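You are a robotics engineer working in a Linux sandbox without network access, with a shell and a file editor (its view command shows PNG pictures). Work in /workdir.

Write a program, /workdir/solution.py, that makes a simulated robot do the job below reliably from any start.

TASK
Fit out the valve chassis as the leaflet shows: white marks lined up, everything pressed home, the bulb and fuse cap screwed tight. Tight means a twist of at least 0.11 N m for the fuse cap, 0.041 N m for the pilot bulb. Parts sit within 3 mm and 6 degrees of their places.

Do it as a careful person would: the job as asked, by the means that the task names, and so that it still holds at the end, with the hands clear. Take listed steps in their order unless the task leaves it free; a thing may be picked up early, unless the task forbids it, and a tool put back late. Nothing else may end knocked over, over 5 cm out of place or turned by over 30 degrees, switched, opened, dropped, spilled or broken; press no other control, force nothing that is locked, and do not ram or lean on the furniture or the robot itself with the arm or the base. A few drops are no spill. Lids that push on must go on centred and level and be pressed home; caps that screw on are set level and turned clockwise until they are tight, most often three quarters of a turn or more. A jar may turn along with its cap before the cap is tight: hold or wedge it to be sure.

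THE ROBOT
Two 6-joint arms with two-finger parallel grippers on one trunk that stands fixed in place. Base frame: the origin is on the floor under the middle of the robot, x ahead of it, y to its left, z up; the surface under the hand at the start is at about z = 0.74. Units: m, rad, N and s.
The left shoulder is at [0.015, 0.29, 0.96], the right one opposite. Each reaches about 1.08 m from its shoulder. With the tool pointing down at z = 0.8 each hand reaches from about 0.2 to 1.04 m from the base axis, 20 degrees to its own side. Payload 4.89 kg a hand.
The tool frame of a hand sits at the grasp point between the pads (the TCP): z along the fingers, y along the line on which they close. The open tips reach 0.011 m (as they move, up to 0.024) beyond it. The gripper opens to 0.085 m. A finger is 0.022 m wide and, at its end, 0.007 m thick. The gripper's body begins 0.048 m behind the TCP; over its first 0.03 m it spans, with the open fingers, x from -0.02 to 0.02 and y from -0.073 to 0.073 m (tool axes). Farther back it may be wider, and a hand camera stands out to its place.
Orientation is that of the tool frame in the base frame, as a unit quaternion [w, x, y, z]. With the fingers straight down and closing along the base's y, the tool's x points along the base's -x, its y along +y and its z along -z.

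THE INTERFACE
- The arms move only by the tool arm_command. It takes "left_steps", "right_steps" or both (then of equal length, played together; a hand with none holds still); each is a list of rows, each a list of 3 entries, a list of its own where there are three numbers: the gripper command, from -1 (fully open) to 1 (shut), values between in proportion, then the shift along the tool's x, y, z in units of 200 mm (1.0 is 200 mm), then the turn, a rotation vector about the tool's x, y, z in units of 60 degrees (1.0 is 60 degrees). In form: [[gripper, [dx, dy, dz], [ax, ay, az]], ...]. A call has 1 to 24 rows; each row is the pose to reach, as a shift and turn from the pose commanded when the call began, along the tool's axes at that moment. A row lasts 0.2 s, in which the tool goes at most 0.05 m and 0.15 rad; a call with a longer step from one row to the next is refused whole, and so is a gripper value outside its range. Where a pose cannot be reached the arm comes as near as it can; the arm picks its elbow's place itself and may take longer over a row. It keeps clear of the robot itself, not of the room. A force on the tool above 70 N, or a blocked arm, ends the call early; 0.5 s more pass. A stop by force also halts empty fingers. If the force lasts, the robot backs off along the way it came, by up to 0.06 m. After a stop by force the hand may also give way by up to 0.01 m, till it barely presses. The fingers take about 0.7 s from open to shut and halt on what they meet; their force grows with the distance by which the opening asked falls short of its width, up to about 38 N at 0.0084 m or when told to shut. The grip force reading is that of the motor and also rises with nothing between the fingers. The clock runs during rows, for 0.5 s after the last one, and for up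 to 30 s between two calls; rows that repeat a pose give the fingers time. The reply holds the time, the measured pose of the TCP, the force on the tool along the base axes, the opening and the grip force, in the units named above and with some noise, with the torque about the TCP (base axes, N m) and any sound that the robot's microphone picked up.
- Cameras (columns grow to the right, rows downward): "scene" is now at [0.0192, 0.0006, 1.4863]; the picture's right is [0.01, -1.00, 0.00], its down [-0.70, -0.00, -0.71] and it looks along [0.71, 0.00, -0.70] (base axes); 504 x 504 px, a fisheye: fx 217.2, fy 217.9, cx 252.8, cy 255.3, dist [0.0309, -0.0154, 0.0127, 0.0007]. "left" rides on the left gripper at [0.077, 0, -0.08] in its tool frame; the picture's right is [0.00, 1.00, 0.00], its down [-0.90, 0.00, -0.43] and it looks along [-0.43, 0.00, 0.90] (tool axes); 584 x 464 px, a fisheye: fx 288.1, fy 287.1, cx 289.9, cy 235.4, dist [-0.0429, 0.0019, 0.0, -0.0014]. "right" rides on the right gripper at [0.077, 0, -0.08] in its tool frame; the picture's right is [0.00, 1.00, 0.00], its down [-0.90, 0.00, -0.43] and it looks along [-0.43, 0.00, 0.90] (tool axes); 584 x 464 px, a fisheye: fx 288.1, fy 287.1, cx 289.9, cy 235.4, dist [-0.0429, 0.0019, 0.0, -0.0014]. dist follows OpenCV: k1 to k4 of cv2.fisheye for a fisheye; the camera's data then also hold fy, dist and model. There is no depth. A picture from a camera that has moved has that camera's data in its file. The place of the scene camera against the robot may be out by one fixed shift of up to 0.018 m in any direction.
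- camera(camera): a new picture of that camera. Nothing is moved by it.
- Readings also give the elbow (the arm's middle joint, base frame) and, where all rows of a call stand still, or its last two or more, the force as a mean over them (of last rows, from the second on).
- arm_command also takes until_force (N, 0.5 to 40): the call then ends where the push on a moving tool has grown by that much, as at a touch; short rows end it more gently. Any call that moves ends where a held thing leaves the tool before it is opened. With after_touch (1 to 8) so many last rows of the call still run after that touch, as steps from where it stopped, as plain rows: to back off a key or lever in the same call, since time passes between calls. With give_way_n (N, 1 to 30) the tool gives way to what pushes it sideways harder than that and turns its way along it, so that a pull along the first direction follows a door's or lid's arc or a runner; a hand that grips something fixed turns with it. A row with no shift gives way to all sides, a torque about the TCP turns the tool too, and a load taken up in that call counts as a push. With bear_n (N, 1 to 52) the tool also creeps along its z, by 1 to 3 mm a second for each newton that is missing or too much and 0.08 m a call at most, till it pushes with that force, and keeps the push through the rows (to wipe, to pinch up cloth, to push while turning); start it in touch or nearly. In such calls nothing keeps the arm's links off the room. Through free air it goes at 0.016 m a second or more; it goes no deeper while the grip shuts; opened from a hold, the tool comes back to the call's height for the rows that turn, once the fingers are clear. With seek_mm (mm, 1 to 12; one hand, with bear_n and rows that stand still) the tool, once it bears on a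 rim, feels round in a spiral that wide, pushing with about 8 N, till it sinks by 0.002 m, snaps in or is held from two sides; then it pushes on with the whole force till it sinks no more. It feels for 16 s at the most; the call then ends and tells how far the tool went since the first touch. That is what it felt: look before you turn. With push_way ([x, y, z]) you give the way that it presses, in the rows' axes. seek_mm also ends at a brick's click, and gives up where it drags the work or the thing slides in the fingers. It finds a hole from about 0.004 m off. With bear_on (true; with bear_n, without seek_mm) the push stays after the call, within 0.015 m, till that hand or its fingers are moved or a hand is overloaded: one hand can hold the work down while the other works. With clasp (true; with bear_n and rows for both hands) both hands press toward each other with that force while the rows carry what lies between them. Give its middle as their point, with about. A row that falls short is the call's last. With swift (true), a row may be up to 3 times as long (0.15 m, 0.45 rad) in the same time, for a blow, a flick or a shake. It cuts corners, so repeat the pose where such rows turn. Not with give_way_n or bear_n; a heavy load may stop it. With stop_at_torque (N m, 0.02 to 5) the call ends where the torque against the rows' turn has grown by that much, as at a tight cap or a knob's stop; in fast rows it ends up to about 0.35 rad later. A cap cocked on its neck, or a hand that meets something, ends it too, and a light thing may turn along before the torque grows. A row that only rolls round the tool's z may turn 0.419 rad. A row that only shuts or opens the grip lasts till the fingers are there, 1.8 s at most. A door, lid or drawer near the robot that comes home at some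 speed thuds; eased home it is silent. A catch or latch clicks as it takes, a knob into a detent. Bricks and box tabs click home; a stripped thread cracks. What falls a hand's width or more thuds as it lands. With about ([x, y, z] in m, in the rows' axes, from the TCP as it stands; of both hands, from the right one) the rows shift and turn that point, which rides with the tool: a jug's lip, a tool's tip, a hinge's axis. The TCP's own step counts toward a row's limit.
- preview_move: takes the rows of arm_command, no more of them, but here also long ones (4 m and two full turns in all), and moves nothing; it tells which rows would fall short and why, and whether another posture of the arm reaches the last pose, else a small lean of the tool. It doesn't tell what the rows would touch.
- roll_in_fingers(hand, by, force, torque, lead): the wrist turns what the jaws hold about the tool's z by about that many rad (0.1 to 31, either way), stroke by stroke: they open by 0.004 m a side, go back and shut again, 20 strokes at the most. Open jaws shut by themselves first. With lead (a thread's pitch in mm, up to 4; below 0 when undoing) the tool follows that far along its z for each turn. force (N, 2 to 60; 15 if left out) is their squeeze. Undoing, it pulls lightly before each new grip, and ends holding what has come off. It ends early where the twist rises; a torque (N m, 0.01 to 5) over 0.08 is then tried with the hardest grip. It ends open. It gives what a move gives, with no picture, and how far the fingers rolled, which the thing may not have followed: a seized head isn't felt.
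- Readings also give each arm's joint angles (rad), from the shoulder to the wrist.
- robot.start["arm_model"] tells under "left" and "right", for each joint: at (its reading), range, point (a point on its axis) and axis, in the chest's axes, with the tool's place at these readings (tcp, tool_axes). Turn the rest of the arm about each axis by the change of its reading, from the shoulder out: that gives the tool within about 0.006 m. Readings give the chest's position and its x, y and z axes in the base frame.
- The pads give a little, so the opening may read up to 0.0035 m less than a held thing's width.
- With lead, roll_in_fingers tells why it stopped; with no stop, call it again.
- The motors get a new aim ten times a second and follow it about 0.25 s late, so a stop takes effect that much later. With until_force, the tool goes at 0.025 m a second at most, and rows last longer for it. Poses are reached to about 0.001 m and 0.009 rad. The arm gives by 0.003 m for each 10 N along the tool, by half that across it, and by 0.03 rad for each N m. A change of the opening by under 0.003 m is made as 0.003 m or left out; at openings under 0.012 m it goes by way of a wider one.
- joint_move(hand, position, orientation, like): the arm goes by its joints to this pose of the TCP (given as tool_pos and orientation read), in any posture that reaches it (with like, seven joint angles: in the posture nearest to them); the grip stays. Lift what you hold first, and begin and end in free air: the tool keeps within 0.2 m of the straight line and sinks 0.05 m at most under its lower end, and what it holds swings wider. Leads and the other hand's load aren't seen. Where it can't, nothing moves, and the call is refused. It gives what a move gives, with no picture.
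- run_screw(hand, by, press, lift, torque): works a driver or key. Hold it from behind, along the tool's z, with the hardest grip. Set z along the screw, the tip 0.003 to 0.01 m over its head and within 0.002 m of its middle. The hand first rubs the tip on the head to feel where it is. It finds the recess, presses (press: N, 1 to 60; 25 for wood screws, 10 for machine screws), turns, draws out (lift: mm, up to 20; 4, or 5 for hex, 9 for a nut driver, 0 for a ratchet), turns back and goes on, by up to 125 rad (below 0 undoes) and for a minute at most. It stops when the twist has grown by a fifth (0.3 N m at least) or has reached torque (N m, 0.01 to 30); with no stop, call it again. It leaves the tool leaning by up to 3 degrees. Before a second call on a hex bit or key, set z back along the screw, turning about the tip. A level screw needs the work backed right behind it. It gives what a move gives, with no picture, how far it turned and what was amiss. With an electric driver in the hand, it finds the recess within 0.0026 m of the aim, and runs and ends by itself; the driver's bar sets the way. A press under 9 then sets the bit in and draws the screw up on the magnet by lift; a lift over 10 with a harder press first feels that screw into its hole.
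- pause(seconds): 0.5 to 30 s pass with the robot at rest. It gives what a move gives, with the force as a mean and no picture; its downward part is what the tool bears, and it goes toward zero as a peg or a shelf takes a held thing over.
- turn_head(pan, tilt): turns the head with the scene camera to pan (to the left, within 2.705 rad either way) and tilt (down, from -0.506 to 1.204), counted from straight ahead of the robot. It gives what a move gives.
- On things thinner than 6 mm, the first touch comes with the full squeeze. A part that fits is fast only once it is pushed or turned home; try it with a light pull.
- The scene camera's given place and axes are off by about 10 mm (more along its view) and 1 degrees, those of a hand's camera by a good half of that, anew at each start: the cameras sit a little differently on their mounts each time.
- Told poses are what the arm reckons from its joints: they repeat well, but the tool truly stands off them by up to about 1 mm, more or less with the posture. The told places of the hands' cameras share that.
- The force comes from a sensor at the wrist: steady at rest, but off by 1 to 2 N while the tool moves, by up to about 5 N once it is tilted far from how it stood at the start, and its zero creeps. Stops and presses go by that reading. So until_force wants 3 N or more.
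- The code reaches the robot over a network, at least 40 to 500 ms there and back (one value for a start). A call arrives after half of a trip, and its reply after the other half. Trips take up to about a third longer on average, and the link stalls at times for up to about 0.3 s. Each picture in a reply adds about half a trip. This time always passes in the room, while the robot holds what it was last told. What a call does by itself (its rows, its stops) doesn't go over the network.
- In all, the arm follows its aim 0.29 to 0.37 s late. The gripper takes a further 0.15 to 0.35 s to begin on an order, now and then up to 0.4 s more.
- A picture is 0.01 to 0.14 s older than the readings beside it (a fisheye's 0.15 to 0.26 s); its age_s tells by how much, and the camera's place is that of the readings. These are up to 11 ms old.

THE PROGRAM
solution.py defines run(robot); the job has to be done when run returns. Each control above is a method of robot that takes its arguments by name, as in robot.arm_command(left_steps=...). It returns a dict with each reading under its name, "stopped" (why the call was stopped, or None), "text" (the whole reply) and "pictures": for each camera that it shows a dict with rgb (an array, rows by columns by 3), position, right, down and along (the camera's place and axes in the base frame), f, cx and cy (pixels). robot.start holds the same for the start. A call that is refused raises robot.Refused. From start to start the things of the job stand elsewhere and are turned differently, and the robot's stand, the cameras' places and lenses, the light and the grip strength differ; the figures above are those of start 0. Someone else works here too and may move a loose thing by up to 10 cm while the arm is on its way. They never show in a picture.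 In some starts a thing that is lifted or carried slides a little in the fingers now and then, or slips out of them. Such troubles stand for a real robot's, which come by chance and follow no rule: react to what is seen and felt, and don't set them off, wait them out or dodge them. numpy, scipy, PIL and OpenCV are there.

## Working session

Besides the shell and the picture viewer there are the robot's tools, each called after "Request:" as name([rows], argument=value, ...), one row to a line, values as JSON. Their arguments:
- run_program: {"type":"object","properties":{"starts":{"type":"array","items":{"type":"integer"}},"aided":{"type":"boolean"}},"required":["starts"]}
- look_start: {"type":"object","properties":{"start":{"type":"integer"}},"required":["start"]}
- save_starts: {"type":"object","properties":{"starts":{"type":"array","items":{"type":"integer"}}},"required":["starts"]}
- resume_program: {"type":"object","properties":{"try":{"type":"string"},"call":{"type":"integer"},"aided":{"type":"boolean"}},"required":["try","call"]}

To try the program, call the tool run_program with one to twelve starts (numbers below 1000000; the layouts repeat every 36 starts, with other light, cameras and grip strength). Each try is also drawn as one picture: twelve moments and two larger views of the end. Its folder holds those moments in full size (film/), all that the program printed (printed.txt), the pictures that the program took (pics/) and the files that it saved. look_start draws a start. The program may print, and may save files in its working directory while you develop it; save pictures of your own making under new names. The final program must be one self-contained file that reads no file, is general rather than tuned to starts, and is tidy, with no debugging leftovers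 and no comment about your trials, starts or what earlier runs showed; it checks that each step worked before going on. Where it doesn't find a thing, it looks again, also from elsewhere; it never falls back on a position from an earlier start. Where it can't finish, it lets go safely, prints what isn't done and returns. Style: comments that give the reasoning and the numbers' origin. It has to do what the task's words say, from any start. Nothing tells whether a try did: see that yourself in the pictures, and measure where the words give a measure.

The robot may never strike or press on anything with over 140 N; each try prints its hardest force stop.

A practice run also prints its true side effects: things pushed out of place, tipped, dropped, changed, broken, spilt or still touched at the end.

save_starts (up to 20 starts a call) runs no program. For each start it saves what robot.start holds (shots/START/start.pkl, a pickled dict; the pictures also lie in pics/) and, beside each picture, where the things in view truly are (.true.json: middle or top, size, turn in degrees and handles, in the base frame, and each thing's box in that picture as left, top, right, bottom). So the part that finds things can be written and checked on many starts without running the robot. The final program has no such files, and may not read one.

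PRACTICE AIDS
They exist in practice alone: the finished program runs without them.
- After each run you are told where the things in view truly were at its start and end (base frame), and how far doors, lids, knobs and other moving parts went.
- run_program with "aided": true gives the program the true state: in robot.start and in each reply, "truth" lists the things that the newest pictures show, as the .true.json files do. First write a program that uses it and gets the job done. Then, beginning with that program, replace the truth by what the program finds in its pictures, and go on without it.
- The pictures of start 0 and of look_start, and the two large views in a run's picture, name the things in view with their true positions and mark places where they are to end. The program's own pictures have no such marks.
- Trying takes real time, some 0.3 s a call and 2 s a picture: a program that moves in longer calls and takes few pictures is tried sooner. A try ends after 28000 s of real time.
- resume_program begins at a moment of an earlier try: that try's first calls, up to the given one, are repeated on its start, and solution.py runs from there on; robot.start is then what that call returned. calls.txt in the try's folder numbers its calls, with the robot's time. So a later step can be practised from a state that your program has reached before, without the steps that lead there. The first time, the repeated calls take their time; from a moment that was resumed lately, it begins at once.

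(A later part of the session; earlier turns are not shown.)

```bash
cd /workdir; cat src/10_geometry.py src/20_robot_model.py src/30_things.py
```

```text
import itertools
from collections import Counter
from functools import cached_property, lru_cache
from typing import NamedTuple

import cv2
import numpy as np
from scipy import ndimage
from scipy.spatial.transform import Rotation
from scipy.stats import qmc

MM = 0.001
DEG = np.pi / 180
X, Y, Z = np.eye(3)
CORNERS = np.array(list(itertools.product((-1, 1), repeat=3)))
RANDOM = np.random.default_rng(0)


# ---------------------------------------------------------------- geometry
# Poses are 4 x 4 matrices. These helpers also take whole stacks of them.

def norm(v):
    return np.linalg.norm(v, axis=-1)


def unit(v):
    v = np.asarray(v, float)
    return v / np.maximum(norm(v), 1e-12)[..., None]


def turn(vector):
    """Rotation matrix of a rotation vector."""
    vector = np.array(vector, float)
    return Rotation.from_rotvec(vector.reshape(-1, 3)).as_matrix().reshape(vector.shape[:-1] + (3, 3))


def turn_of(T):
    """Rotation vector of a pose or a rotation matrix."""
    R = T[..., :3, :3]
    return Rotation.from_matrix(R.reshape(-1, 3, 3)).as_rotvec().reshape(R.shape[:-1])


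def pose(p=(0, 0, 0), R=np.eye(3)):
    p = np.asarray(p, float)
    T = np.zeros(np.broadcast_shapes(p.shape[:-1], R.shape[:-2]) + (4, 4))
    T[..., :3, :3], T[..., :3, 3], T[..., 3, 3] = R, p, 1
    return T


def spin(axis, angle):
    return pose(R=turn(np.multiply.outer(angle, axis)))


def nudge(x):
    """Pose from six numbers: a shift and a rotation vector."""
    return pose(x[..., :3], turn(x[..., 3:6]))


def inv(T):
    return np.linalg.inv(T)


def place(T, points):
    """Points (n, 3) carried by the pose or poses T."""
    return points @ np.swapaxes(T[..., :3, :3], -1, -2) + T[..., None, :3, 3]


def axes(z, x):
    """Rotation with this z axis and its x axis as near to x as can be."""
    z = unit(z)
    x = unit(x - z * np.sum(z * x, -1, keepdims=True))
    z = np.broadcast_to(z, x.shape)
    return np.stack([x, np.cross(z, x), z], -1)


def level(heading):
    return np.stack([np.cos(heading), np.sin(heading), np.zeros_like(heading)], -1)


def grid(*values):
    """All combinations of the values, one flat array for each."""
    return [g.ravel() for g in np.meshgrid(*values, indexing="ij")]


def angle_between(a, b):
    return np.arccos(np.clip(np.sum(unit(a) * unit(b), -1), -1, 1))


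def between(a, b, shares):
    """Poses on the straight way from a to b."""
    step = inv(a) @ b
    return a @ pose(np.outer(shares, step[:3, 3]), turn(np.outer(shares, turn_of(step))))


def wrap(angle):
    return (angle + np.pi) % (2 * np.pi) - np.pi


# ---------------------------------------------------------------- shapes
# One description of each thing serves to find it, to measure it and to keep clear of it.

class Solid(NamedTuple):
    """A box, or (with radii at its lower and upper end) a cone frustum about its z."""
    colour: str
    T: np.ndarray
    half: np.ndarray
    radii: tuple = None
    rims: tuple = (True, True)  # whether the edges round each end show; a box may lack its upright ones

    def radius(self, z):
        return np.mean(self.radii) + (self.radii[1] - self.radii[0]) * z / (2 * self.half[2])

    def gap(self, points):
        """Signed distance of the points from the surface."""
        p = (points - self.T[:3, 3]) @ self.T[:3, :3]
        if self.radii:
            h = self.half[2]
            d = np.stack([np.hypot(p[..., 0], p[..., 1]) - self.radius(np.clip(p[..., 2], -h, h)),
                          np.abs(p[..., 2]) - h], -1)
        else:
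            d = np.abs(p) - self.half
        return norm(np.maximum(d, 0)) + np.minimum(d.max(-1), 0)

    def hit(self, eye, rays, grow):
        """Distance along each ray to the solid, grown by that much; infinite where it misses."""
        o, d = (eye - self.T[:3, 3]) @ self.T[:3, :3], rays @ self.T[:3, :3]
        d = np.where(np.abs(d) < 1e-9, 1e-9, d)
        half = np.maximum(self.half + grow, 0)
        ends = np.stack([(-half - o) / d, (half - o) / d])
        near, far = ends.min(0).max(1), ends.max(0).min(1)
        if self.radii:
            a, b = np.sum(d[:, :2] ** 2, 1), d[:, :2] @ o[:2]
            root = b * b - a * (o[:2] @ o[:2] - max(min(self.radii) + grow, 0) ** 2)
            chord = np.sqrt(np.maximum(root, 0))
            near, far = np.maximum(near, (-b - chord) / a), np.minimum(far, (-b + chord) / a)
        return np.where((near < far) & (near > 0), near, np.inf)

    def faces(self):
        """Areas of the side and the two ends, or of the box's six faces."""
        x, y, z = self.half
        if self.radii:
            r0, r1 = self.radii
            return np.pi * np.array([(r0 + r1) * np.hypot(2 * z, r1 - r0), r0 * r0, r1 * r1])
        return 4 * np.repeat([y * z, x * z, x * y], 2)

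    def on_face(self, face, u, v):
        """Points and normals on a face, for u and v between 0 and 1."""
        if not self.radii:
            normal = np.eye(3)[face // 2] * (1 if face % 2 else -1) + np.zeros((len(u), 1))
            p = np.insert(np.stack([2 * u - 1, 2 * v - 1], 1), face // 2, 0, 1)
            p = (p + normal) * self.half
        elif face == 0:
            z, out = (2 * v - 1) * self.half[2], level(2 * np.pi * u)
            p = out * self.radius(z)[:, None] + np.outer(z, Z)
            normal = unit(out * 2 * self.half[2] + Z * (self.radii[0] - self.radii[1]))
        else:
            normal = Z * (1 if face == 2 else -1) + np.zeros((len(u), 1))
            p = level(2 * np.pi * u) * np.sqrt(v)[:, None] * self.radii[face - 1] + normal * self.half[2]
        return place(self.T, p), normal @ self.T[:3, :3].T

    def outline(self, eye, step):
        """Points and tangents along the edges and, seen from eye, along the limbs."""
        def spaced(length, least):
            n = max(least, int(length / step))
            return (np.arange(n) + 0.5) / n

        lines, found = [], []
        if self.radii:
            o, h = (eye - self.T[:3, 3]) @ self.T[:3, :3], self.half[2]
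            for r, z, shows in zip(self.radii, (-h, h), self.rims):
                if shows:
                    out = level(2 * np.pi * spaced(2 * np.pi * r, 12))
                    found.append((out * r + Z * z, np.cross(Z, out)))
            cosine = self.radius(o[2]) / np.hypot(o[0], o[1])
            if abs(cosine) < 1 and h > 0.5 * MM:
                for side in (-1, 1):
                    out = level(np.arctan2(o[1], o[0]) + side * np.arccos(cosine))
                    lines.append((out * self.radii[0] - Z * h, out * self.radii[1] + Z * h))
        else:
            lines = [(a * self.half, b * self.half) for a, b in itertools.combinations(CORNERS, 2)
                     if np.sum(a != b) == 1 and norm((a - b) * self.half) > 2.5 * MM
                     and (all(self.rims) or a[2] == b[2])]
        for a, b in lines:
            along = spaced(norm(b - a), 2)[:, None]
            found.append((a + along * (b - a), unit(b - a) + 0 * along))
        if not found:
            return np.zeros((0, 3)), np.zeros((0, 3))
        points, tangents = map(np.vstack, zip(*found))
        return place(self.T, points), tangents @ self.T[:3, :3].T


def box(colour, xs, ys, zs, T=np.eye(4)):
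    """A box between these limits, in mm."""
    limits = np.array([xs, ys, zs]) * MM
    return Solid(colour, T @ pose(limits.mean(1)), np.ptp(limits, axis=1) / 2)


def rod(colour, zs, radius, at=(0, 0), top_radius=None, rims=(True, True)):
    """An upright cylinder or frustum, in mm."""
    radii = (radius * MM, (top_radius or radius) * MM)
    half = np.array([max(radii), max(radii), (zs[1] - zs[0]) * MM / 2])
    return Solid(colour, pose(np.array([*at, np.mean(zs)]) * MM), half, radii, rims)


def lathe(colour, *profile):
    """Frustums through the (z, radius) points of a smooth profile, in mm."""
    last = len(profile) - 2
    return [rod(colour, (a[0], b[0]), a[1], top_radius=b[1], rims=(i == 0, i == last))
            for i, (a, b) in enumerate(zip(profile, profile[1:]))]


def bar(a, b, half_x, half_y):
    """A box from point a to point b, in mm, with its x near the frame's."""
    a, b = np.array(a, float), np.array(b, float)
    return box("robot", (-half_x, half_x), (-half_y, half_y), (0, norm(b - a)), pose(a * MM, axes(b - a, X)))


class Shape:
    def __init__(self, *solids):
        self.solids = solids
        self.centres = np.array([s.T[:3, 3] for s in solids])
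        self.sizes = np.array([norm(s.half) for s in solids])
        corners = np.array([place(s.T, s.half * CORNERS) for s in solids])
        self.lows, self.highs = corners.min(1), corners.max(1)

    def gap(self, points, within):
        """Distance of each point from the shape, or `within` if that is less."""
        gaps = np.full(points.shape[:-1], float(within))
        near = np.all((points > self.lows.min(0) - within) & (points < self.highs.max(0) + within), -1)
        if near.any():
            p = points[near]
            close = np.all((self.highs > p.min(0) - within) & (self.lows < p.max(0) + within), 1)
            gaps[near] = np.min([gaps[near]] + [s.gap(p) for s in itertools.compress(self.solids, close)], 0)
        return gaps

    @cached_property
    def hull(self):
        """Points on the edges and faces: enough of them to test for contact."""
        edges = np.vstack([s.outline(Y, 6 * MM)[0] for s in self.solids])
        return np.vstack([edges[self.gap(edges, MM) > -0.2 * MM], self.skin[0][:int(self.skin[3] / (15 * MM) ** 2)]])

    def hits(self, eye, rays, grow=0.0):
        """For each solid: the rays that pass near it and their distances to it."""
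        for solid, centre, size in zip(self.solids, self.centres, self.sizes + abs(grow)):
            d = centre - eye
            cone = np.sqrt(d @ d - size * size) if d @ d > size * size else -np.inf
            near = np.flatnonzero(rays @ d.astype(rays.dtype) > cone)
            if len(near):
                yield solid, near, solid.hit(eye, rays[near], grow)

    @cached_property
    def skin(self):
        """Evenly spread points of the outer surface: places, normals, colours, and their whole area.

        They come from a Halton sequence, so that the first few hundred are evenly spread too."""
        faces = [(s, f) for s in self.solids for f in range(len(s.faces()))]
        bounds = np.cumsum(np.concatenate([[0]] + [s.faces() for s in self.solids]))
        u, v = qmc.Halton(2, scramble=False).random(3000).T
        v = v * bounds[-1]
        points, normals, colours = np.zeros((len(u), 3)), np.zeros((len(u), 3)), np.zeros(len(u), int)
        for (solid, face), low, high in zip(faces, bounds, bounds[1:]):
            on = (v >= low) & (v < high)
            points[on], normals[on] = solid.on_face(face, u[on], (v[on] - low) / (high - low))
            colours[on] = COLOUR[solid.colour]
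        outer = self.gap(points + normals * 0.05 * MM, MM) > 0
        return (points[outer].astype(np.float32), normals[outer].astype(np.float32), colours[outer],
                bounds[-1] * outer.mean())


class Thing:
    """A shape at a pose in the room."""

    def __init__(self, name, shape, T):
        self.name, self.shape, self.T = name, shape, T
        self.marked = False  # whether its white mark has been seen, so that its roll is known

    @property
    def middle(self):
        return place(self.T, (self.shape.lows.min(0) + self.shape.highs.max(0))[None] / 2)[0]

    def gap(self, points, within):
        return self.shape.gap((points - self.T[:3, 3]) @ self.T[:3, :3], within)

    def hits(self, eye, rays, grow=0.0):
        R = self.T[:3, :3]
        return self.shape.hits((eye - self.T[:3, 3]) @ R, rays @ R.astype(rays.dtype), grow)


# ---------------------------------------------------------------- the robot's body
# Link lengths and joint ranges are those of robot.start["arm_model"]; the ranges are narrowed
# so that the elbow and the wrist stay clear of their stretched (singular) postures.

SIDE = {"left": 1, "right": -1}
OTHER = {"left": "right", "right": "left"}
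UPPER_ARM, FOREARM, WRIST_OFFSET, WRIST, HAND = 0.425, 0.392, 0.134, 0.100, 0.242
JOINT_LOW = np.array([-1.5, -1.0, 0.30, -0.3, 0.25, -2.93])
JOINT_HIGH = np.array([1.5, 1.75, 2.65, 4.6, 2.75, 2.93])
FULL_OPENING = 0.085


def shoulder(hand):
    return np.array([0.06, 0.42 * SIDE[hand], 0.96])


def forward(hand, q):
    """Tool pose at the joint angles q, and the ends of the arm's links as (a, b, radius)."""
    s = SIDE[hand]
    swing, lift, elbow, pitch, yaw, roll = np.moveaxis(q, -1, 0)[..., None]
    out = level(-s * swing[..., 0])
    inward = -s * np.cross(Z, out)
    slope = lift + elbow - pitch
    ahead, down = out * np.cos(slope) - Z * np.sin(slope), -Z * np.cos(slope) - out * np.sin(slope)
    knee = shoulder(hand) + UPPER_ARM * (np.sin(lift) * out + np.cos(lift) * Z)
    cuff = knee + FOREARM * (np.sin(lift + elbow) * out + np.cos(lift + elbow) * Z)
    bend = cuff + WRIST_OFFSET * inward
    wrist = bend + WRIST * ahead
    z = down * np.sin(yaw) + inward * np.cos(yaw)
    x = -ahead * np.cos(roll) + s * np.cross(z, ahead) * np.sin(roll)
    links = [(shoulder(hand) + 0.138 * inward, knee + 0.138 * inward, 0.06),
             (knee - 0.02 * inward, knee + 0.16 * inward, 0.065), (knee, cuff, 0.048),
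             (cuff - 0.02 * inward, bend, 0.048), (bend - 0.02 * ahead, wrist, 0.048),
             (wrist - 0.02 * z, wrist + 0.085 * z, 0.046)]
    return pose(wrist + HAND * z, axes(z, x)), links


def inverse(hand, T):
    """Joint angles, elbow up, for the tool poses T; NaN where the arm can't take them."""
    s, z = SIDE[hand], T[..., :3, 2]
    wrist = T[..., :3, 3] - HAND * z - shoulder(hand)
    with np.errstate(invalid="ignore", divide="ignore"):
        heading = np.arctan2(wrist[..., 1], wrist[..., 0]) + s * np.arcsin(WRIST_OFFSET / norm(wrist[..., :2]))
        out = level(heading)
        yaw = np.arccos(np.clip(np.sum(z * -s * np.cross(Z, out), -1), -1, 1))
        slope = np.arctan2(-np.sum(z * out, -1), -z[..., 2])
        ahead = out * np.cos(slope)[..., None] - Z * np.sin(slope)[..., None]
        r, h = np.sum((wrist - WRIST * ahead) * out, -1), (wrist - WRIST * ahead)[..., 2]
        elbow = np.arccos((r * r + h * h - UPPER_ARM ** 2 - FOREARM ** 2) / (2 * UPPER_ARM * FOREARM))
        lift = np.arctan2(r, h) - np.arctan2(FOREARM * np.sin(elbow), UPPER_ARM + FOREARM * np.cos(elbow))
        x = T[..., :3, 0]
        roll = s * np.arctan2(np.sum(np.cross(ahead, x) * z, -1), -np.sum(ahead * x, -1))
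        return np.stack([-s * heading, lift, elbow, lift + elbow - slope, yaw, roll], -1)


def room_in_joints(q):
    """How far the joint nearest to a limit is from it; negative beyond it or out of reach."""
    return np.nan_to_num(np.minimum(q - JOINT_LOW, JOINT_HIGH - q).min(-1), nan=-1.0)


def tip_reach(opening):
    """How far the finger tips stand beyond the TCP: they swing on 57.5 mm links (11 to 24 mm)."""
    return np.sqrt(0.0575 ** 2 - (0.037 - (FULL_OPENING - opening) / 2) ** 2) - 0.033


@lru_cache(maxsize=None)
def hand_shape(opening_mm):
    """The gripper in its tool frame, from the task's figures and from side views of it."""
    y, tip = opening_mm / 2, tip_reach(opening_mm * MM) / MM
    swing = np.arcsin((y - 5.5) / 57.5)
    crank = np.array([30.6 + 31.5 * np.cos(0.57 - swing), -83.5 + 31.5 * np.sin(0.57 - swing)])
    solids = [box("robot", (-19, 19), (-38, 38), (-100, -75)), box("robot", (-19, 19), (-18, 18), (-75, -56)),
              rod("robot", (-160, -96), 39), box("robot", (-52, -26), (-16, 16), (-116, -80)),
              bar((35, 0, -117), (72, 0, -100), 6, 8), bar((89, 0, -107), (77, 0, -80), 15, 15)]
    for s in (-1, 1):
        solids += [box("robot", (-11, 11), (s * y, s * (y + 7.5)), (tip - 38, tip)),
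                   bar((0, s * (y + 6), tip - 20), (0, s * (y + 9), tip - 46), 11, 4.5),
                   bar((0, s * (y + 2), tip - 42), (0, s * (y + 31), tip - 53), 13.5, 6),
                   bar((0, s * 13, -78), (0, s * (y + 7), tip - 42), 19.5, 6),
                   bar((0, s * (y + 25), tip - 49), (0, s * crank[0], crank[1] - 4), 13.5, 6.5),
                   bar((0, s * 30, -84), (0, s * crank[0], crank[1]), 13.5, 7)]
    return Shape(*solids)


def gripper(opening):
    return hand_shape(int(round(np.clip(opening, 0, FULL_OPENING) / MM)))


# ---------------------------------------------------------------- the things of the job
# Sizes in mm, measured in close pictures. A part's frame has its origin at the end that goes
# in first, z along the part and -y toward its white mark.

BENCH_TOP = 0.74
DECK, SOCKET_TOP = 40, 54.5


def plug(colour, radius, top):
    return [rod("pins", (2, 14), 9.3, rims=(False, False)), rod(colour, (0, 14), 3.9, rims=(True, False)),
            rod(colour, (14, top), radius)]


def rounded(colour, half, radius, zs):
    """A square prism with rounded upright edges."""
    flat = half - radius
    return [box(colour, (-x, x), (-y, y), zs)._replace(rims=(False, False)) for x, y in ((half, flat), (flat, half))] + [
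        rod(colour, zs, radius, at, rims=(False, False)) for at in itertools.product((-flat, flat), repeat=2)]


SHAPES = {
    "rectifier": Shape(*plug("red", 16, 30), *lathe("glass", (30, 14), (47, 16.8), (64, 19.5), (72, 18), (84, 13)),
                       *lathe("mirror", (84, 13), (96, 12), (103, 5))),
    "capacitor": Shape(*plug("black", 15.5, 26), rod("blue", (26, 83), 16), rod("mirror", (83, 84), 14)),
    "output valve": Shape(*plug("black", 16, 30), rod("glass", (30, 86), 14.5),
                          *lathe("mirror", (86, 14.5), (92.5, 10.5), (95, 3))),
    "small valve": Shape(*plug("yellow", 14.5, 30), rod("glass", (30, 67), 13),
                         *lathe("mirror", (67, 13), (73.5, 9.5), (76, 3))),
    "coil": Shape(*plug("black", 14, 22), *rounded("copper", 16, 4, (22, 76))),
    "can": Shape(rod("dark", (0, 0.3), 18), rod("silver", (0.3, 80.7), 19), rod("mirror", (80.7, 81), 18)),
    "bulb": Shape(rod("brass", (0, 8), 4), *lathe("cream", (8, 6), (22, 6), (27, 4.5))),
    "fuse": Shape(rod("steel", (0, 32), 3)),
    "hood": Shape(rod("maroon", (0, 0.3), 9.5), rod("red", (0.3, 34), 10.5)),
    "fuse cap": Shape(rod("black", (0, 21), 10)),
    "small knob": Shape(rod("brown", (0, 17.7), 13), rod("brass", (17.7, 18), 7.8)),
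    "tuning knob": Shape(rod("cream", (0, 17.7), 16.5), rod("brass", (17.7, 18), 10)),
}

# Places on the chassis: x to the right and y to the back of one who reads its labels.
PLAIN_SOCKETS = [(-62, 66), (0, 66), (62, 66), (124, 66), (-62, 0), (62, 0)]
SKIRTED_SOCKETS = [(-124, 0), (0, 0), (124, 0)]
FUSE_HOLDER, LAMP_HOLDER, SHAFTS = (-128, -66), (-68, -66), [(0, -66), (62, -66), (124, -66)]


def chassis_solids():
    yield box("side", (-166, 166), (-98, 98), (0, DECK - 0.5))
    yield box("deck", (-166, 166), (-98, 98), (DECK - 0.5, DECK))
    for x, y in PLAIN_SOCKETS + SKIRTED_SOCKETS:
        if (x, y) in SKIRTED_SOCKETS:
            yield rod("deck", (DECK, SOCKET_TOP - 2), 17, (x, y))
        yield rod("socket", (SOCKET_TOP - 2 if (x, y) in SKIRTED_SOCKETS else DECK, SOCKET_TOP), 17, (x, y))
        yield rod("black", (SOCKET_TOP, SOCKET_TOP + 0.1), 4.3, (x, y), rims=(False, True))
        yield box("paper", (x - 1.75, x + 1.75), (y - 16.9, y - 9.9), (SOCKET_TOP, SOCKET_TOP + 0.3))
    yield box("black", (-156, -92), (50, 75), (DECK, 94.5))
    yield box("yellow", (-143, -104), (37, 88), (48, 86))
    yield rod("black", (DECK, 61), 7, FUSE_HOLDER)
    yield rod("black", (DECK, 43), 11, LAMP_HOLDER)
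    yield rod("steel", (43, 55.5), 8.2, LAMP_HOLDER)
    for at in SHAFTS:
        yield rod("brass", (DECK, 42), 7, at)
        yield rod("steel", (42, 55.5), 2.7, at)


SHAPES["chassis"] = Shape(*chassis_solids())
SHAPES["rack"] = Shape(box("wood", (-93, 93), (-93, 93), (0, 20)),
                       *[rod("hole", (20, 20.1), 10.5, at, rims=(False, True))
                         for at in itertools.product((-62, 0, 62), repeat=2)])
SHAPES["board"] = Shape(box("wood", (-93, 93), (-93, 93), (0, 16)))
# An A3 sheet that leans back by 19 degrees on a like sheet; x points away from the reader. It is
# found by its face. After that its pixels are ignored, and it is given a wide berth.
SHAPES["leaflet"] = Shape(box("paper", (0, 1), (-210, 210), (0, 297), spin(Y, 19 * DEG)))
LEAFLET_STAND = Shape(*[box("room", (-8, 8), (-220, 220), (0, 307), pose(X * x * MM, turn(Y * lean * DEG)))
                        for x, lean in ((0, 19), (194, -19))], box("room", (10, 190), (-220, 220), (0, 20)))


def length_of(name):
    return max(s.T[2, 3] + s.half[2] for s in SHAPES[name].solids)


class Kind(NamedTuple):
    """How a part is held and where it ends, in mm; heights are those of its foot over the bench."""
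    depths: tuple  # how far down from its top the finger tips go, to put it in
    hold: float  # the length over which the pads should hold it
    touch: float  # height at which it meets its socket if it is off the middle
    home: float  # height when it is home
    pins: float = 0  # length of its pins; parts with pins are keyed and marked
    torque: float = 0  # N m at which a screwed part is tight


KINDS = {
    "rectifier": Kind((48, 44), 12, SOCKET_TOP, 41, pins=14),
    "capacitor": Kind((24, 17), 18, SOCKET_TOP, 41, pins=14),
    "output valve": Kind((30, 23), 18, SOCKET_TOP, 41, pins=14),
    "small valve": Kind((27, 21), 16, SOCKET_TOP, 41, pins=14),
    "coil": Kind((22, 15), 18, SOCKET_TOP, 41, pins=14),
    "can": Kind((22, 15), 18, SOCKET_TOP, DECK),
    "bulb": Kind((14, 11), 9, 55.5, 47, torque=0.041),
    "fuse": Kind((9, 7), 8, 61, 42),
    "hood": Kind((18, 12), 12, 55.5, 43),
    "fuse cap": Kind((12, 9), 9, 61, 54, torque=0.11),
    "small knob": Kind((11, 8), 9, 55.5, 43),
    "tuning knob": Kind((11, 8), 9, 55.5, 43),
}

# The leaflet's steps, in its order.
JOB = [("rectifier", (-62, 66)), ("capacitor", (0, 66)), ("output valve", (62, 66)), ("output valve", (124, 66)),
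       *[("small valve", at) for at in SKIRTED_SOCKETS], ("coil", (-62, 0)), ("coil", (62, 0)),
       *[("can", at) for at in SKIRTED_SOCKETS], ("bulb", LAMP_HOLDER), ("fuse", FUSE_HOLDER),
       ("hood", LAMP_HOLDER), ("fuse cap", FUSE_HOLDER),
       ("small knob", SHAFTS[0]), ("small knob", SHAFTS[1]), ("tuning knob", SHAFTS[2])]
```

```bash
cd /workdir; cat src/40_views.py src/45_colours.py
```

```text
# ---------------------------------------------------------------- pictures

class View:
    """A hand camera's picture, with where that hand stood and what of the robot may be in it."""

    def __init__(self, picture, hand, tool, mount, body, holder=None):
        self.rgb = np.asarray(picture["rgb"])
        self.focal = np.array([picture["f"], picture["fy"]], np.float32)
        self.centre = np.array([picture["cx"], picture["cy"]], np.float32)
        self.dist = [float(k) for k in picture["dist"]]
        self.hand, self.tool, self.camera, self.body = hand, tool, tool @ mount, body
        self.holder = holder  # the other hand's tool pose

    def stretch(self, angle):
        k, a2 = self.dist, angle * angle
        return 1 + a2 * (k[0] + a2 * (k[1] + a2 * (k[2] + a2 * k[3])))

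    def pixels(self, p):
        """Fisheye projection of points in the camera's frame."""
        r = np.sqrt(p[..., 0] ** 2 + p[..., 1] ** 2) + 1e-9
        angle = np.minimum(np.arctan2(r, p[..., 2]), 1.4)
        return p[..., :2] * (angle * self.stretch(angle) / r)[..., None] * self.focal + self.centre

    def inside(self, uv):
        """The picture ends at its frame and at the lens's image circle."""
        height, width = self.rgb.shape[:2]
        u, v = uv[..., 0], uv[..., 1]
        return ((u > 1) & (u < width - 2) & (v > 1) & (v < height - 2)
                & ((u - self.centre[0]) ** 2 + (v - self.centre[1]) ** 2 < (width / 2 - 8) ** 2))

    def sample(self, uv):
        return cv2.remap(self.rgb.astype(np.float32), uv.astype(np.float32), None, cv2.INTER_LINEAR)


def unhidden(eye, points, solid_things, body):
    """Which points the eye sees. Things are shrunk a little, as the points lie on them; the robot is grown."""
    distance = norm(points - eye)
    rays, seen = (points - eye) / distance[:, None], np.ones(len(points), bool)
    for things, grow in ((solid_things, -0.25 * MM), (body, 1.5 * MM)):
        for thing in things:
            for _, near, depth in thing.hits(eye, rays, grow):
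                seen[near[depth < distance[near]]] = False
    return seen


def find_edges(view, uv, normals, reach, slide):
    """For outline points: how far along its normal the picture's edge lies (px), and how clear it is.

    With slide, the outline as a whole may first move by that many pixels to where it fits best."""
    steps = np.arange(-(reach + 1.5 * slide) - 1, reach + 1.5 * slide + 1.01, 0.5)
    tangents = normals[:, ::-1] * [-1, 1]
    across = uv[:, None] + steps[:, None] * normals[:, None]
    profile = sum(view.sample(across + k * tangents[:, None]) for k in (-1, 0, 1)) / 3
    slope = norm(ndimage.gaussian_filter1d(profile, 1.6, axis=1, order=1))
    clear = slope / (slope + 0.03 * profile.mean(2) + 2.0)
    expected = np.zeros(len(uv))
    if slide:
        shifts = np.stack(grid(*[np.arange(-slide, slide + 1.0)] * 2), 1)
        index = np.rint((shifts @ normals.T - steps[0]) * 2).astype(int)
        soft = ndimage.gaussian_filter1d(clear ** 2, reach / 2, axis=1)
        expected = normals @ shifts[soft[np.arange(len(uv)), index].sum(1).argmax()]
    peak = np.zeros(slope.shape, bool)
    peak[:, 1:-1] = (slope[:, 1:-1] >= slope[:, :-2]) & (slope[:, 1:-1] > slope[:, 2:])
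    merit = peak * clear * np.maximum(1 - ((steps - expected[:, None]) / (reach + 0.5)) ** 2, 0)
    best, rows = np.clip(merit.argmax(1), 1, len(steps) - 2), np.arange(len(uv))
    before, at, after = (slope[rows, best + k] for k in (-1, 0, 1))
    offset = steps[best] + 0.25 * (before - after) / np.minimum(before - 2 * at + after, -1e-6)
    found = merit[rows, best] > 0
    return np.where(found, offset, 0), np.where(found, clear[rows, best], 0)


# Glass shows only a faint outline, and a ring of pins has no smooth one.
EDGE_TRUST = {"glass": 0.25, "mirror": 0.5, "pins": 0}


class EdgeFit(NamedTuple):
    x: np.ndarray
    support: np.ndarray  # for each view: the share of the outline that lies on an edge


def fit_edges(views, shape, locate, spread, slide, reaches=(4, 3, 2, 1.5), step=3 * MM, others=()):
    """Least squares on edges: the numbers x that lay the shape's outline on the pictures' edges.

    locate(x, view) gives the poses of the camera and of the shape; x = 0 is the first guess and
    spread its uncertainty. Edges are searched anew, and nearer by, in each round."""
    def seen(x, view, points):
        camera, T = locate(x, view)
        return view.pixels(place(inv(camera) @ T, points))

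    def misfit(x):
        return np.concatenate([np.sum((seen(x, v, points) - goal) * normals, 1)
                               for v, points, goal, normals, *_ in matches])

    x, spread = np.zeros(len(spread)), np.asarray(spread)
    for reach in reaches:
        matches = []
        for view in views:
            camera, T = locate(x, view)
            eye = (inv(T) @ camera)[:3, 3]
            lines = [s.outline(eye, step) for s in shape.solids]
            trust = np.repeat([EDGE_TRUST.get(s.colour, 1) for s in shape.solids], [len(line[0]) for line in lines])
            points, tangents = map(np.vstack, zip(*lines))
            keep = (trust > 0) & view.inside(seen(x, view, points)) & unhidden(
                camera[:3, 3], place(T, points), [Thing("", shape, T), *others], view.body)
            points, tangents = points[keep], tangents[keep]
            if len(points) < 8:
                continue
            uv = seen(x, view, points)
            normals = unit(seen(x, view, points + 0.1 * MM * tangents) - uv)[:, ::-1] * [-1, 1]
            offset, clear = find_edges(view, uv, normals, reach, slide)
            matches.append((view, points, uv + offset[:, None] * normals, normals, clear ** 2, trust[keep]))
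        if not matches:
            return EdgeFit(x, np.zeros(1))
        clear, trust = np.concatenate([m[4:] for m in matches], 1)
        for scale in (reach + slide, reach / 2, reach / 4, reach / 4):
            r = misfit(x)
            J = np.stack([(misfit(x + 1e-5 * e) - r) / 1e-5 for e in np.eye(len(x))], 1)
            weight = trust * clear / (1 + (r / scale) ** 2)
            x = x - np.linalg.solve(J.T * weight @ J + np.diag(spread ** -2.0), J.T * weight @ r + x / spread ** 2)
        slide = 0
    good = np.split((np.abs(misfit(x)) < 0.8) & (clear > 0.1), np.cumsum([len(m[1]) for m in matches])[:-1])
    return EdgeFit(x, np.array([np.average(g, weights=m[5]) for g, m in zip(good, matches)]))


# ---------------------------------------------------------------- finding things by their colours
# Each material as the cameras see it once the picture is scaled to give the bench its usual
# colour: a shaded and a lit sample, and the scatter about the line between them (in log units).

BENCH_COLOUR = np.array([70.0, 90.0, 115.0])
COLOURS = {
    "room": ((70, 78, 78), (190, 195, 190), 0.12),
    "robot": ((10, 10, 10), (90, 90, 90), 0.15),
    "bench": ((54, 71, 91), (89, 111, 138), 0.035),
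    "wood": ((141, 115, 77), (214, 176, 121), 0.035),
    "hole": ((23, 14, 4), (91, 71, 43), 0.081),
    "deck": ((98, 103, 97), (226, 228, 221), 0.035),
    "side": ((23, 31, 38), (71, 79, 82), 0.051),
    "socket": ((36, 26, 20), (95, 82, 77), 0.052),
    "paper": ((60, 60, 56), (270, 262, 250), 0.06),
    "black": ((8, 9, 10), (51, 54, 57), 0.072),
    "dark": ((3, 4, 4), (69, 72, 75), 0.069),
    "red": ((104, 12, 9), (198, 68, 64), 0.198),
    "maroon": ((38, 0, 0), (80, 25, 22), 0.231),
    "yellow": ((104, 79, 30), (221, 175, 81), 0.132),
    "blue": ((11, 32, 97), (57, 81, 157), 0.103),
    "copper": ((61, 26, 9), (238, 134, 56), 0.214),
    "glass": ((19, 23, 26), (79, 81, 84), 0.116),
    "mirror": ((18, 24, 30), (108, 116, 122), 0.114),
    "pins": ((38, 39, 39), (154, 155, 155), 0.114),
    "silver": ((82, 89, 91), (253, 253, 255), 0.040),
    "steel": ((90, 78, 59), (208, 196, 181), 0.046),
    "brass": ((77, 61, 22), (253, 220, 97), 0.185),
    "cream": ((130, 131, 122), (263, 261, 246), 0.035),
    "brown": ((18, 9, 5), (115, 91, 65), 0.183),
}
COLOUR = {name: i for i, name in enumerate(COLOURS)}
LEVELS = 56


def log_colour(rgb):
    return np.log(np.asarray(rgb, float) + 10)


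@lru_cache(maxsize=None)
def colour_tables():
    """Log likelihood of each colour code for each material, as a thing's own and as its background.

    The tails are heavy (Student's t), for highlights and print. A background may also be
    covered by any other thing, so that a neighbour's pixels favour no one."""
    low, high = log_colour([0, 300])
    codes = np.stack(grid(*[np.linspace(low, high, LEVELS)] * 3), 1)
    own = []
    for shaded, lit, scatter in COLOURS.values():
        shaded, lit = log_colour(shaded), log_colour(lit)
        cov = np.outer(lit - shaded, lit - shaded) / 7 + np.eye(3) * scatter ** 2
        d = codes - (shaded + lit) / 2
        own.append(-0.5 * np.log(np.linalg.det(cov)) - 4 * np.log1p(np.sum(d @ np.linalg.inv(cov) * d, 1) / 5))
    own = np.array(own, np.float32)
    return own, np.log(0.85 * np.exp(own) + 0.15 * np.exp(own).mean(0))


@lru_cache(maxsize=4)
def ray_grid(size, focal, centre, dist):
    """The ray of each block of 2 x 2 pixels, in the camera's frame."""
    v, u = grid(np.arange(0.5, size[0], 2), np.arange(0.5, size[1], 2))
    d = (np.stack([u, v], 1) - centre) / focal
    angles = np.linspace(0, 1.4, 200)
    angle = np.interp(norm(d), angles * np.polyval([*dist[::-1], 1], angles ** 2), angles)
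    return np.c_[unit(d) * np.sin(angle)[:, None], np.cos(angle)].astype(np.float32)


class Sight:
    """A view set against the things known so far: for each pixel, what should lie there and how far off."""

    def __init__(self, view, things, with_room=False):
        self.view, self.eye, self.things = view, view.camera[:3, 3], []
        self.height, self.width = view.rgb.shape[:2]
        self.rays = ray_grid(view.rgb.shape[:2], tuple(view.focal), tuple(view.centre),
                             tuple(view.dist)) @ view.camera[:3, :3].T.astype(np.float32)
        v, u = grid(np.arange(0, self.height, 2), np.arange(0, self.width, 2))
        self.depth = np.where(view.inside(np.stack([u, v], 1)), 9.0, 0.0).astype(np.float32)
        self.material = np.full(len(self.depth), COLOUR["room"], np.uint8)
        for thing in view.body:
            self.add(thing, 2.5 * MM)
        for thing in things:
            self.add(thing, (-5 if thing.name == "bench" else 0.5) * MM)
        if not with_room:
            self.depth[self.material == COLOUR["room"]] = 0
        # Exposure and colour cast differ from picture to picture; the blue bench tells both.
        rgb = view.rgb[::2, ::2].reshape(-1, 3).astype(float)
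        open_bench = (self.material == COLOUR["bench"]) & (self.depth > 0) & (self.depth < 0.7)
        blue = rgb[open_bench & (rgb[:, 2] > 1.25 * rgb[:, 0] + 5) & (rgb[:, 2] < 2.4 * rgb[:, 0])]
        gain = BENCH_COLOUR / np.median(blue, 0) if len(blue) > 300 else np.ones(3)
        low, high = log_colour([0, 300])
        smooth = cv2.GaussianBlur(view.rgb.astype(np.float32), (0, 0), 0.6)
        steps = np.rint((log_colour(smooth * gain) - low) / (high - low) * (LEVELS - 1)).clip(0, LEVELS - 1)
        self.code = (steps @ [LEVELS ** 2, LEVELS, 1]).astype(np.int32).ravel()

    def add(self, thing, grow=0.0):
        self.things.append(thing)
        for solid, near, depth in thing.hits(self.eye, self.rays, grow):
            front = depth < self.depth[near]
            self.depth[near[front]], self.material[near[front]] = depth[front], COLOUR[solid.colour]

    def evidence(self, p, colours):
        """For points in the camera's frame: whether they show, and the log odds of those materials there."""
        uv = self.view.pixels(p) + 0.5
        u = uv[..., 0].astype(np.int32).clip(0, self.width - 1)
        v = uv[..., 1].astype(np.int32).clip(0, self.height - 1)
        block, code = (v >> 1) * (self.width // 2) + (u >> 1), self.code[v * self.width + u]
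        own, background = colour_tables()
        shows = np.sqrt(np.einsum("...i,...i", p, p)) < self.depth[block] + 3 * MM
        return shows, (own[colours, code] - background[self.material[block], code]).clip(-2.5, 2.0)

    def weigh(self, shape, T, samples):
        """The solid angle that each sample of the shape's skin fills at the poses T, and its evidence."""
        points, normals, colours = (a[:samples] for a in shape.skin[:3])
        seen_from = (inv(self.view.camera) @ T).astype(np.float32)
        p = place(seen_from, points)
        facing = -np.einsum("...i,...i", p, normals @ np.swapaxes(seen_from[..., :3, :3], -1, -2))
        shows, odds = self.evidence(p, colours)
        area = shape.skin[3] / len(points)
        return np.maximum(facing, 0) * shows * area / np.einsum("...i,...i", p, p) ** 1.5, odds

    def faces(self, point):
        return bool(self.view.inside(self.view.pixels(place(inv(self.view.camera), point[None])))[0])


def merit(sights, shape, T, samples):
    """Sum of the evidence over all pixels that the shape would cover."""
    return sum(np.sum(np.prod(s.weigh(shape, T, samples), 0), -1) for s in sights)


def likeness(sights, shape, T):
    """Mean evidence over the shape (up to 2; over 1 for the right thing), and the pixels that it rests on."""
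    weights, odds = np.concatenate([s.weigh(shape, T, 1500) for s in sights], -1)
    return float(weights @ odds / max(weights.sum(), 1e-9)), float(weights.sum() * sights[0].view.focal[0] ** 2)


def halo(sights, shape, T):
    """Mean evidence just outside the shape's outline: high where it is only a piece of something larger."""
    points, normals, colours = (a[:1500] for a in shape.skin[:3])
    total, count = 0.0, 1e-9
    for sight in sights:
        seen_from = inv(sight.view.camera) @ T
        p = place(seen_from, points + 4 * MM * normals)
        grazing = np.abs(np.sum(unit(p) * (normals @ seen_from[:3, :3].T), 1)) < 0.3
        shows, odds = sight.evidence(p, colours)
        weight = grazing * shows / np.sum(p * p, 1)
        total, count = total + weight @ odds, count + weight.sum()
    return total / count


def climb(value, x, spread, rounds, batch=48):
    """Cross-entropy search for a maximum near x: sample, keep the best, narrow."""
    x, spread = np.array(x, float), np.array(spread, float)
    for _ in range(rounds):
        xs = x + spread * RANDOM.standard_normal((batch, len(x)))
        xs[0] = x
        best = xs[np.argsort(value(xs))[-batch // 6:]]
        x, spread = best.mean(0), 0.5 * spread + 0.5 * best.std(0)
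    return x
```

```bash
cd /workdir; cat src/50_finding.py src/55_in_hand.py
```

```text
class Ground:
    """A map of the bench in 2 mm cells: the height of what a part can rest on."""
    CORNER, CELL, SIZE = np.array([0.25, -0.85]), 2 * MM, (480, 850)

    def __init__(self, things):
        self.height = np.full(self.SIZE, BENCH_TOP, np.float32)
        self.known = np.zeros(self.SIZE, np.uint8)
        for thing in things:
            if thing.name in ("bench", "rack", "board", "chassis"):
                body = thing.shape.solids[0]
                # A little smaller than it is, so that a part beside it isn't taken to rest on it.
                corners = place(thing.T @ body.T, (body.half - [2 * MM, 2 * MM, 0]) * CORNERS[[1, 5, 7, 3]])
                outline = np.rint((corners[:, :2] - self.CORNER) / self.CELL).astype(np.int32)[:, ::-1]
                cv2.fillConvexPoly(self.height, outline, float(corners[0, 2]))
                cv2.fillConvexPoly(self.known, outline, 1)

    def under(self, points):
        cell = np.rint((points[..., :2] - self.CORNER) / self.CELL).astype(int)
        return self.height[cell[..., 0].clip(0, self.SIZE[0] - 1), cell[..., 1].clip(0, self.SIZE[1] - 1)]

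    def chart(self, sights, colour, lift, every, near=None):
        """Mean evidence for a material at some height over each few cells, and the places of those cells."""
        rows, columns = np.mgrid[:self.SIZE[0]:every, :self.SIZE[1]:every]
        points = np.dstack([np.dstack([rows, columns]) * self.CELL + self.CORNER, self.height[rows, columns] + lift])
        wanted = self.known[rows, columns] > 0
        if near is not None:
            wanted &= norm(points[..., :2] - near[0][:2]) < near[1]
        total, count = np.zeros((2, wanted.sum()))
        for sight in sights:
            p = place(inv(sight.view.camera), points[wanted]).astype(np.float32)
            shows, odds = sight.evidence(p, COLOUR[colour])
            weight = shows * np.minimum(0.3 / norm(p), 1) ** 2
            total, count = total + weight * odds, count + weight
        chart = np.full(rows.shape, -1.0)
        chart[wanted] = (total - 0.2) / (count + 0.2)
        return chart, points


class Clue(NamedTuple):
    """How to start looking for a thing: a patch of this colour, this far along it and this wide (mm)."""
    colour: str
    along: float
    radius: float
    pitches: tuple = (90, 0)


# In the order of search: large and plainly coloured things first, so that their pixels are
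# accounted for before smaller things of like colour are looked for.
CLUES = {
    "capacitor": Clue("blue", 55, 16), "coil": Clue("copper", 49, 16), "rectifier": Clue("red", 22, 16),
    "small valve": Clue("yellow", 22, 14), "can": Clue("silver", 40, 19, (90, 0, 180)),
    "output valve": Clue("black", 22, 16), "tuning knob": Clue("cream", 9, 16, (90, 0, 180)),
    "hood": Clue("red", 17, 10, (90, 0, 180)), "small knob": Clue("brown", 9, 12, (90, 0, 180)),
    "bulb": Clue("cream", 17, 6), "fuse cap": Clue("black", 10, 10), "fuse": Clue("steel", 22, 3),
}
FURNITURE = {"chassis": Clue("deck", 40, 90), "rack": Clue("wood", 20, 90), "board": Clue("wood", 16, 90),
             "leaflet": Clue("paper", 0, 60)}


def peaks(chart, points, width, count):
    smooth = ndimage.gaussian_filter(chart, width / 2)
    top = (smooth == ndimage.maximum_filter(smooth, int(2 * width) + 3)) & (smooth > -0.6)
    return points[top][np.argsort(-smooth[top])[:count]]


def find_bench(views):
    """The bench top: the smallest rectangle round the large blue patches."""
    sights = [Sight(v, [ENDLESS_BENCH]) for v in views]
    for sight in sights:
        sight.material[sight.material == COLOUR["bench"]] = COLOUR["room"]
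    chart, points = Ground([ENDLESS_BENCH]).chart(sights, "bench", 0.0, 3)
    patches, _ = ndimage.label(ndimage.binary_opening(ndimage.gaussian_filter(chart, 1) > -0.5, iterations=2))
    if not patches.any():
        return None
    sizes = np.bincount(patches[patches > 0])
    bench = points[sizes[patches] > 0.1 * sizes.max()]
    centre, size, angle = cv2.minAreaRect(bench[:, :2].astype(np.float32))
    x, y = np.array(size) / 2 / MM
    return Thing("bench", Shape(box("bench", (-x, x), (-y, y), (-30, 0))),
                 pose([*centre, BENCH_TOP], turn(Z * angle * DEG)))


ENDLESS_BENCH = Thing("bench", Shape(box("bench", (-500, 2000), (-2000, 2000), (-300, 0))), pose(Z * BENCH_TOP))


def upright(x):
    """Pose on the bench from x, y and heading."""
    return pose(np.insert(x[..., :2], 2, BENCH_TOP, -1), turn(x[..., 2:3] * Z))


def find_furniture(sights, ground, name):
    """The best upright pose of a large thing, or None."""
    shape, clue = SHAPES[name], FURNITURE[name]

    # The leaflet is read from the robot's side; the square boards repeat each quarter turn.
    headings = np.arange(*{"leaflet": (-45, 46), "chassis": (0, 360)}.get(name, (0, 90)), 15) * DEG
    chart, points = ground.chart(sights, clue.colour, clue.along * MM, 5)
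    starts = []
    for spot in peaks(chart, points, clue.radius / 10, 4):
        wide = 0.21 if name == "leaflet" else 0.03
        xs = np.stack(grid(*(c + np.arange(-wide, wide + MM, 0.03) for c in spot[:2]), headings), 1)
        values = merit(sights, shape, upright(xs), 400)
        starts += [xs[i] for i in np.argsort(-values)[:2]]
        starts.append(starts[-2] + [0, 0, np.pi * (name == "chassis")])
    found = [climb(lambda x: merit(sights, shape, upright(x), 500), x, [0.02, 0.02, 0.12], 5) for x in starts]
    if not found:
        return None
    x = found[np.argmax(merit(sights, shape, upright(np.array(found)), 2000))]
    T = upright(climb(lambda x: merit(sights, shape, upright(x), 2000), x, [0.006, 0.006, 0.04], 6))
    return Thing(name, shape, T) if likeness(sights, shape, T)[0] > 0.2 else None


def rested(name, ground, T, x):
    """The part at T, changed by six numbers (x, y, heading, pitch, roll, sink) and let down on the ground."""
    pivot = pose(Z * CLUES[name].along * MM)
    T = T @ pivot
    across = unit(np.cross(Z, T[..., :3, 2]))
    R = turn(x[..., 2:3] * Z) @ turn(x[..., 3:4] * across) @ T[..., :3, :3] @ turn(x[..., 4:5] * Z)
    T = pose(T[..., :3, 3] + x[..., :3] * [1, 1, 0], R) @ inv(pivot)
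    points = place(T, SHAPES[name].hull)
    T[..., 2, 3] += (ground.under(points) - points[..., 2]).max(-1) - x[..., 5]
    return T


def adjusted(sights, ground, name, T, scale, samples):
    """The resting pose near T that fits the sights best."""
    shape, lying = SHAPES[name], abs(T[2, 2]) < 0.99
    reach, centre = (CLUES[name].radius / 4 + 1) * MM, np.array([[0, 0, 0.45 * length_of(name)]])
    spread = scale * np.array([reach, reach, 0.2 * lying, 0.15 * lying, 0.15 * (name == "coil"), 0.7 * MM])
    # A part that stands in a hole stays as deep in it.
    start = np.array([0, 0, 0, 0, 0, 0 if lying else rested(name, ground, T, np.zeros(6))[2, 3] - T[2, 3]])

    def value(x):
        # Things come to lie with their weight low: each 0.4 mm of height costs a hundredth of the merit.
        poses = rested(name, ground, T, x)
        worth = merit(sights, shape, poses, samples)
        return worth - np.abs(worth).max() * (place(poses, centre)[:, 0, 2] + x[:, 5] + np.abs(x[:, 5] - start[5])) / 0.04

    return rested(name, ground, T, climb(value, start, spread, 5, 36))


class Marks(NamedTuple):
    like: float
    pixels: float
    around: float

    @property
    def worth(self):
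        return self.like - 0.7 * max(self.around + 0.5, 0)


def marks(sights, name, T):
    return Marks(*likeness(sights, SHAPES[name], T), halo(sights, SHAPES[name], T))


def find_parts(sights, ground, name, count, near=None):
    """Up to count parts of this kind. Each is entered in the sights, so that nothing is found twice."""
    shape, clue = SHAPES[name], CLUES[name]
    size = clue.radius * MM
    every = 1 if size < 8 * MM else 2
    chart, points = ground.chart(sights, clue.colour, max(size, 5 * MM), every, near)
    # The fuse comes standing in a well of its board, 12 mm deep.
    pitch, heading, sink = np.array([(p, h, 0) for p in clue.pitches for h in np.arange(0, 360 if p == 90 else 1, 22.5)]
                                    + [(0, 0, 12)] * (name == "fuse")).T
    attitudes = spin(Z, heading * DEG) @ spin(Y, pitch * DEG) @ pose(-Z * clue.along * MM)
    candidates = []
    for spot in peaks(chart, points, size / (every * ground.CELL), 2 * count + 3):
        facing = sorted((s for s in sights if s.faces(spot)), key=lambda s: norm(s.eye - spot))[:4]
        if not facing:
            continue
        tries = rested(name, ground, pose(spot) @ attitudes, np.outer(sink * MM, np.eye(6)[5]))
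        values, along = merit(facing, shape, tries, 200), tries[:, :3, 2]
        first = values.argmax()
        for T in tries[[first, np.where(along @ along[first] < 0.3, values, -np.inf).argmax()]]:
            T = adjusted(facing, ground, name, T, 1, 200)
            if likeness(facing, shape, T)[0] > 0.2:
                candidates.append((adjusted(facing, ground, name, T, 0.4, 600), facing))
    found = []
    while len(found) < count:
        # Two things can't be in one place.
        candidates = [(T, facing) for T, facing in candidates if not any(
            np.mean(thing.gap(place(T, shape.skin[0][:200]), 0.0) < -2.5 * MM) > 0.04
            for thing in facing[0].things if thing.name != "board")]
        scores = [marks(facing, name, T) for T, facing in candidates]
        ranks = [m.worth * min(m.pixels, 400 * clue.radius) ** 0.25 * (m.worth > 0.5 and m.pixels > 8 * clue.radius)
                 for m in scores]
        if max(ranks, default=0) <= 0:
            break
        found.append(Thing(name, shape, candidates.pop(np.argmax(ranks))[0]))
        for sight in sights:
            sight.add(found[-1], 1.5 * MM)
    return found


def moved(T, x):
    """A standing thing's pose, shifted by x[:3] and turned about its own upright by x[3]."""
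    return pose(x[..., :3]) @ T @ spin(Z, x[..., 3])


def fitted_upright(views, thing, things, spread=(0.003, 0.003, 1e-5, 0.03), slide=3):
    """A standing thing's pose by its edges, and the share of them that the views bear out."""
    fit = fit_edges(views, thing.shape, lambda x, view: (view.camera, moved(thing.T, x)), spread, slide,
                    others=[t for t in things if t is not thing and t.name != "bench"])
    return moved(thing.T, fit.x), fit.support.mean()


def calibrate(views, chassis):
    """The true mount of one hand's camera, and the chassis as that arm reckons it, from rolled views.

    A camera may sit 15 mm off its told place, which is some 20 pixels here: so the first slide is long."""
    mount, T = inv(views[0].tool) @ views[0].camera, chassis.T
    for slide, reaches in ((28, (8, 6)), (8, (5, 3)), (2, (3, 2, 1.5))):
        fit = fit_edges(views, chassis.shape, lambda x, view: (view.tool @ mount @ nudge(x[4:]), moved(T, x)),
                        [0.006, 0.006, 0.0001, 0.03] + [0.006] * 3 + [0.01] * 3, slide, reaches)
        mount, T = mount @ nudge(fit.x[4:]), moved(T, fit.x)
    return mount, T, fit.support


# ---------------------------------------------------------------- a part in a hand

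@lru_cache(maxsize=None)
def opaque(name):
    """The part without what takes its colour from what lies behind or around it."""
    return Shape(*[s for s in SHAPES[name].solids if s.colour not in EDGE_TRUST])


def grip_in(views, things, name, grip, spread):
    """The part's pose in the holding tool's frame, and the share of its edges that the views bear out.

    The holder rolls between the views and the camera stays. So the pictures also tell how far the
    two arms' reckonings disagree, and that error drops out."""
    station = pose(Z * np.clip(inv(grip)[2, 3], 0, length_of(name)))

    def changed(grip, x):
        pivot = grip @ station
        return pose(x[..., :3] + pivot[:3, 3], turn(x[..., 3:6]) @ pivot[:3, :3]) @ inv(station)

    def by_edges(start):
        fit = fit_edges(views, SHAPES[name], lambda x, v: (pose(x[6:]) @ v.camera, v.holder @ changed(start, x)),
                        [2 * MM, 0.3 * MM, 2 * MM, 0.005, 0.04, 0.005] + [0.4 * MM] * 3, 3, (4, 3, 2, 1.5), 1.2 * MM)
        return changed(start, fit.x), fit.support.mean()

    sights = [Sight(v, things, with_room=True) for v in views]

    def value(x):
        return sum(merit([s], opaque(name), s.view.holder @ changed(grip, x), 500) for s in sights)

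    # Between flat pads a part can slide along them and swing about the line on which they close.
    slides = spread * np.array([2.5 * MM, 0.2 * MM, 2.5 * MM, 0, 0.06, 0])
    return max([by_edges(grip)] + [by_edges(changed(grip, climb(value, np.zeros(6), slides, 7))) for _ in range(2)],
               key=lambda fit: fit[1])


def mark_scores(views, name, grip):
    """For each degree round the part's base: how much whiter than the base it is over the base's whole height."""
    band = SHAPES[name].solids[2]
    heights = band.T[2, 3] + (band.half[2] - 1.2 * MM) * np.linspace(-1, 1, 7)
    out = level((np.arange(360) - 90) * DEG)
    points = (out * band.radii[0])[None] + np.outer(heights, Z)[:, None]
    total, count = np.zeros((2, 360))
    for view in views:
        T = view.holder @ grip
        eye, room = view.camera[:3, 3], place(T, points.reshape(-1, 3))
        uv = view.pixels(place(inv(view.camera), room))
        seen = (view.inside(uv) & unhidden(eye, room, [Thing(name, SHAPES[name], T)], view.body)).reshape(7, 360)
        facing = np.sum(unit((inv(T) @ view.camera)[:3, 3] - points[3]) * out, 1)
        usable = (seen.sum(0) >= 4) & (facing > 0.25)
        if usable.sum() < 25:
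            continue
        # White is high in the weakest colour. Print leaves the base's ends bare, the mark doesn't.
        white = np.log(view.sample(uv.reshape(7, 360, 2)).min(-1) + 25)
        white = np.where(seen, white, np.inf).min(0)[usable]
        total[usable] += (white - np.median(white)) * facing[usable] ** 2
        count[usable] += facing[usable] ** 2
    return np.where(count > 0, total / np.maximum(count, 1e-9), np.nan)


def mark_in(views, name, grip):
    """The angle about the part's axis from its frame's -y to its white mark; None if that doesn't show."""
    scores = mark_scores(views, name, grip)
    # The stripe is about 12 degrees wide, with bare base on both sides.
    inner = np.mean([np.roll(scores, k) for k in range(-3, 4)], 0)
    sides = np.maximum(*[np.mean([np.roll(scores, s * k) for k in range(11, 15)], 0) for s in (-1, 1)])
    stripe = np.nan_to_num(inner - sides, nan=-1.0)
    peak = stripe.argmax()
    if stripe[peak] < 0.35:
        return None
    around = np.arange(peak - 11, peak + 12)
    weights = np.clip(np.nan_to_num(scores[around % 360]) - sides[peak] - 0.3 * stripe[peak], 0, 0.4 * stripe[peak])
    angle = np.average(around, weights=weights)
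    # A coil's mark is in the middle of one of its four faces.
    return (90 * round(angle / 90) if name == "coil" else angle) * DEG
```

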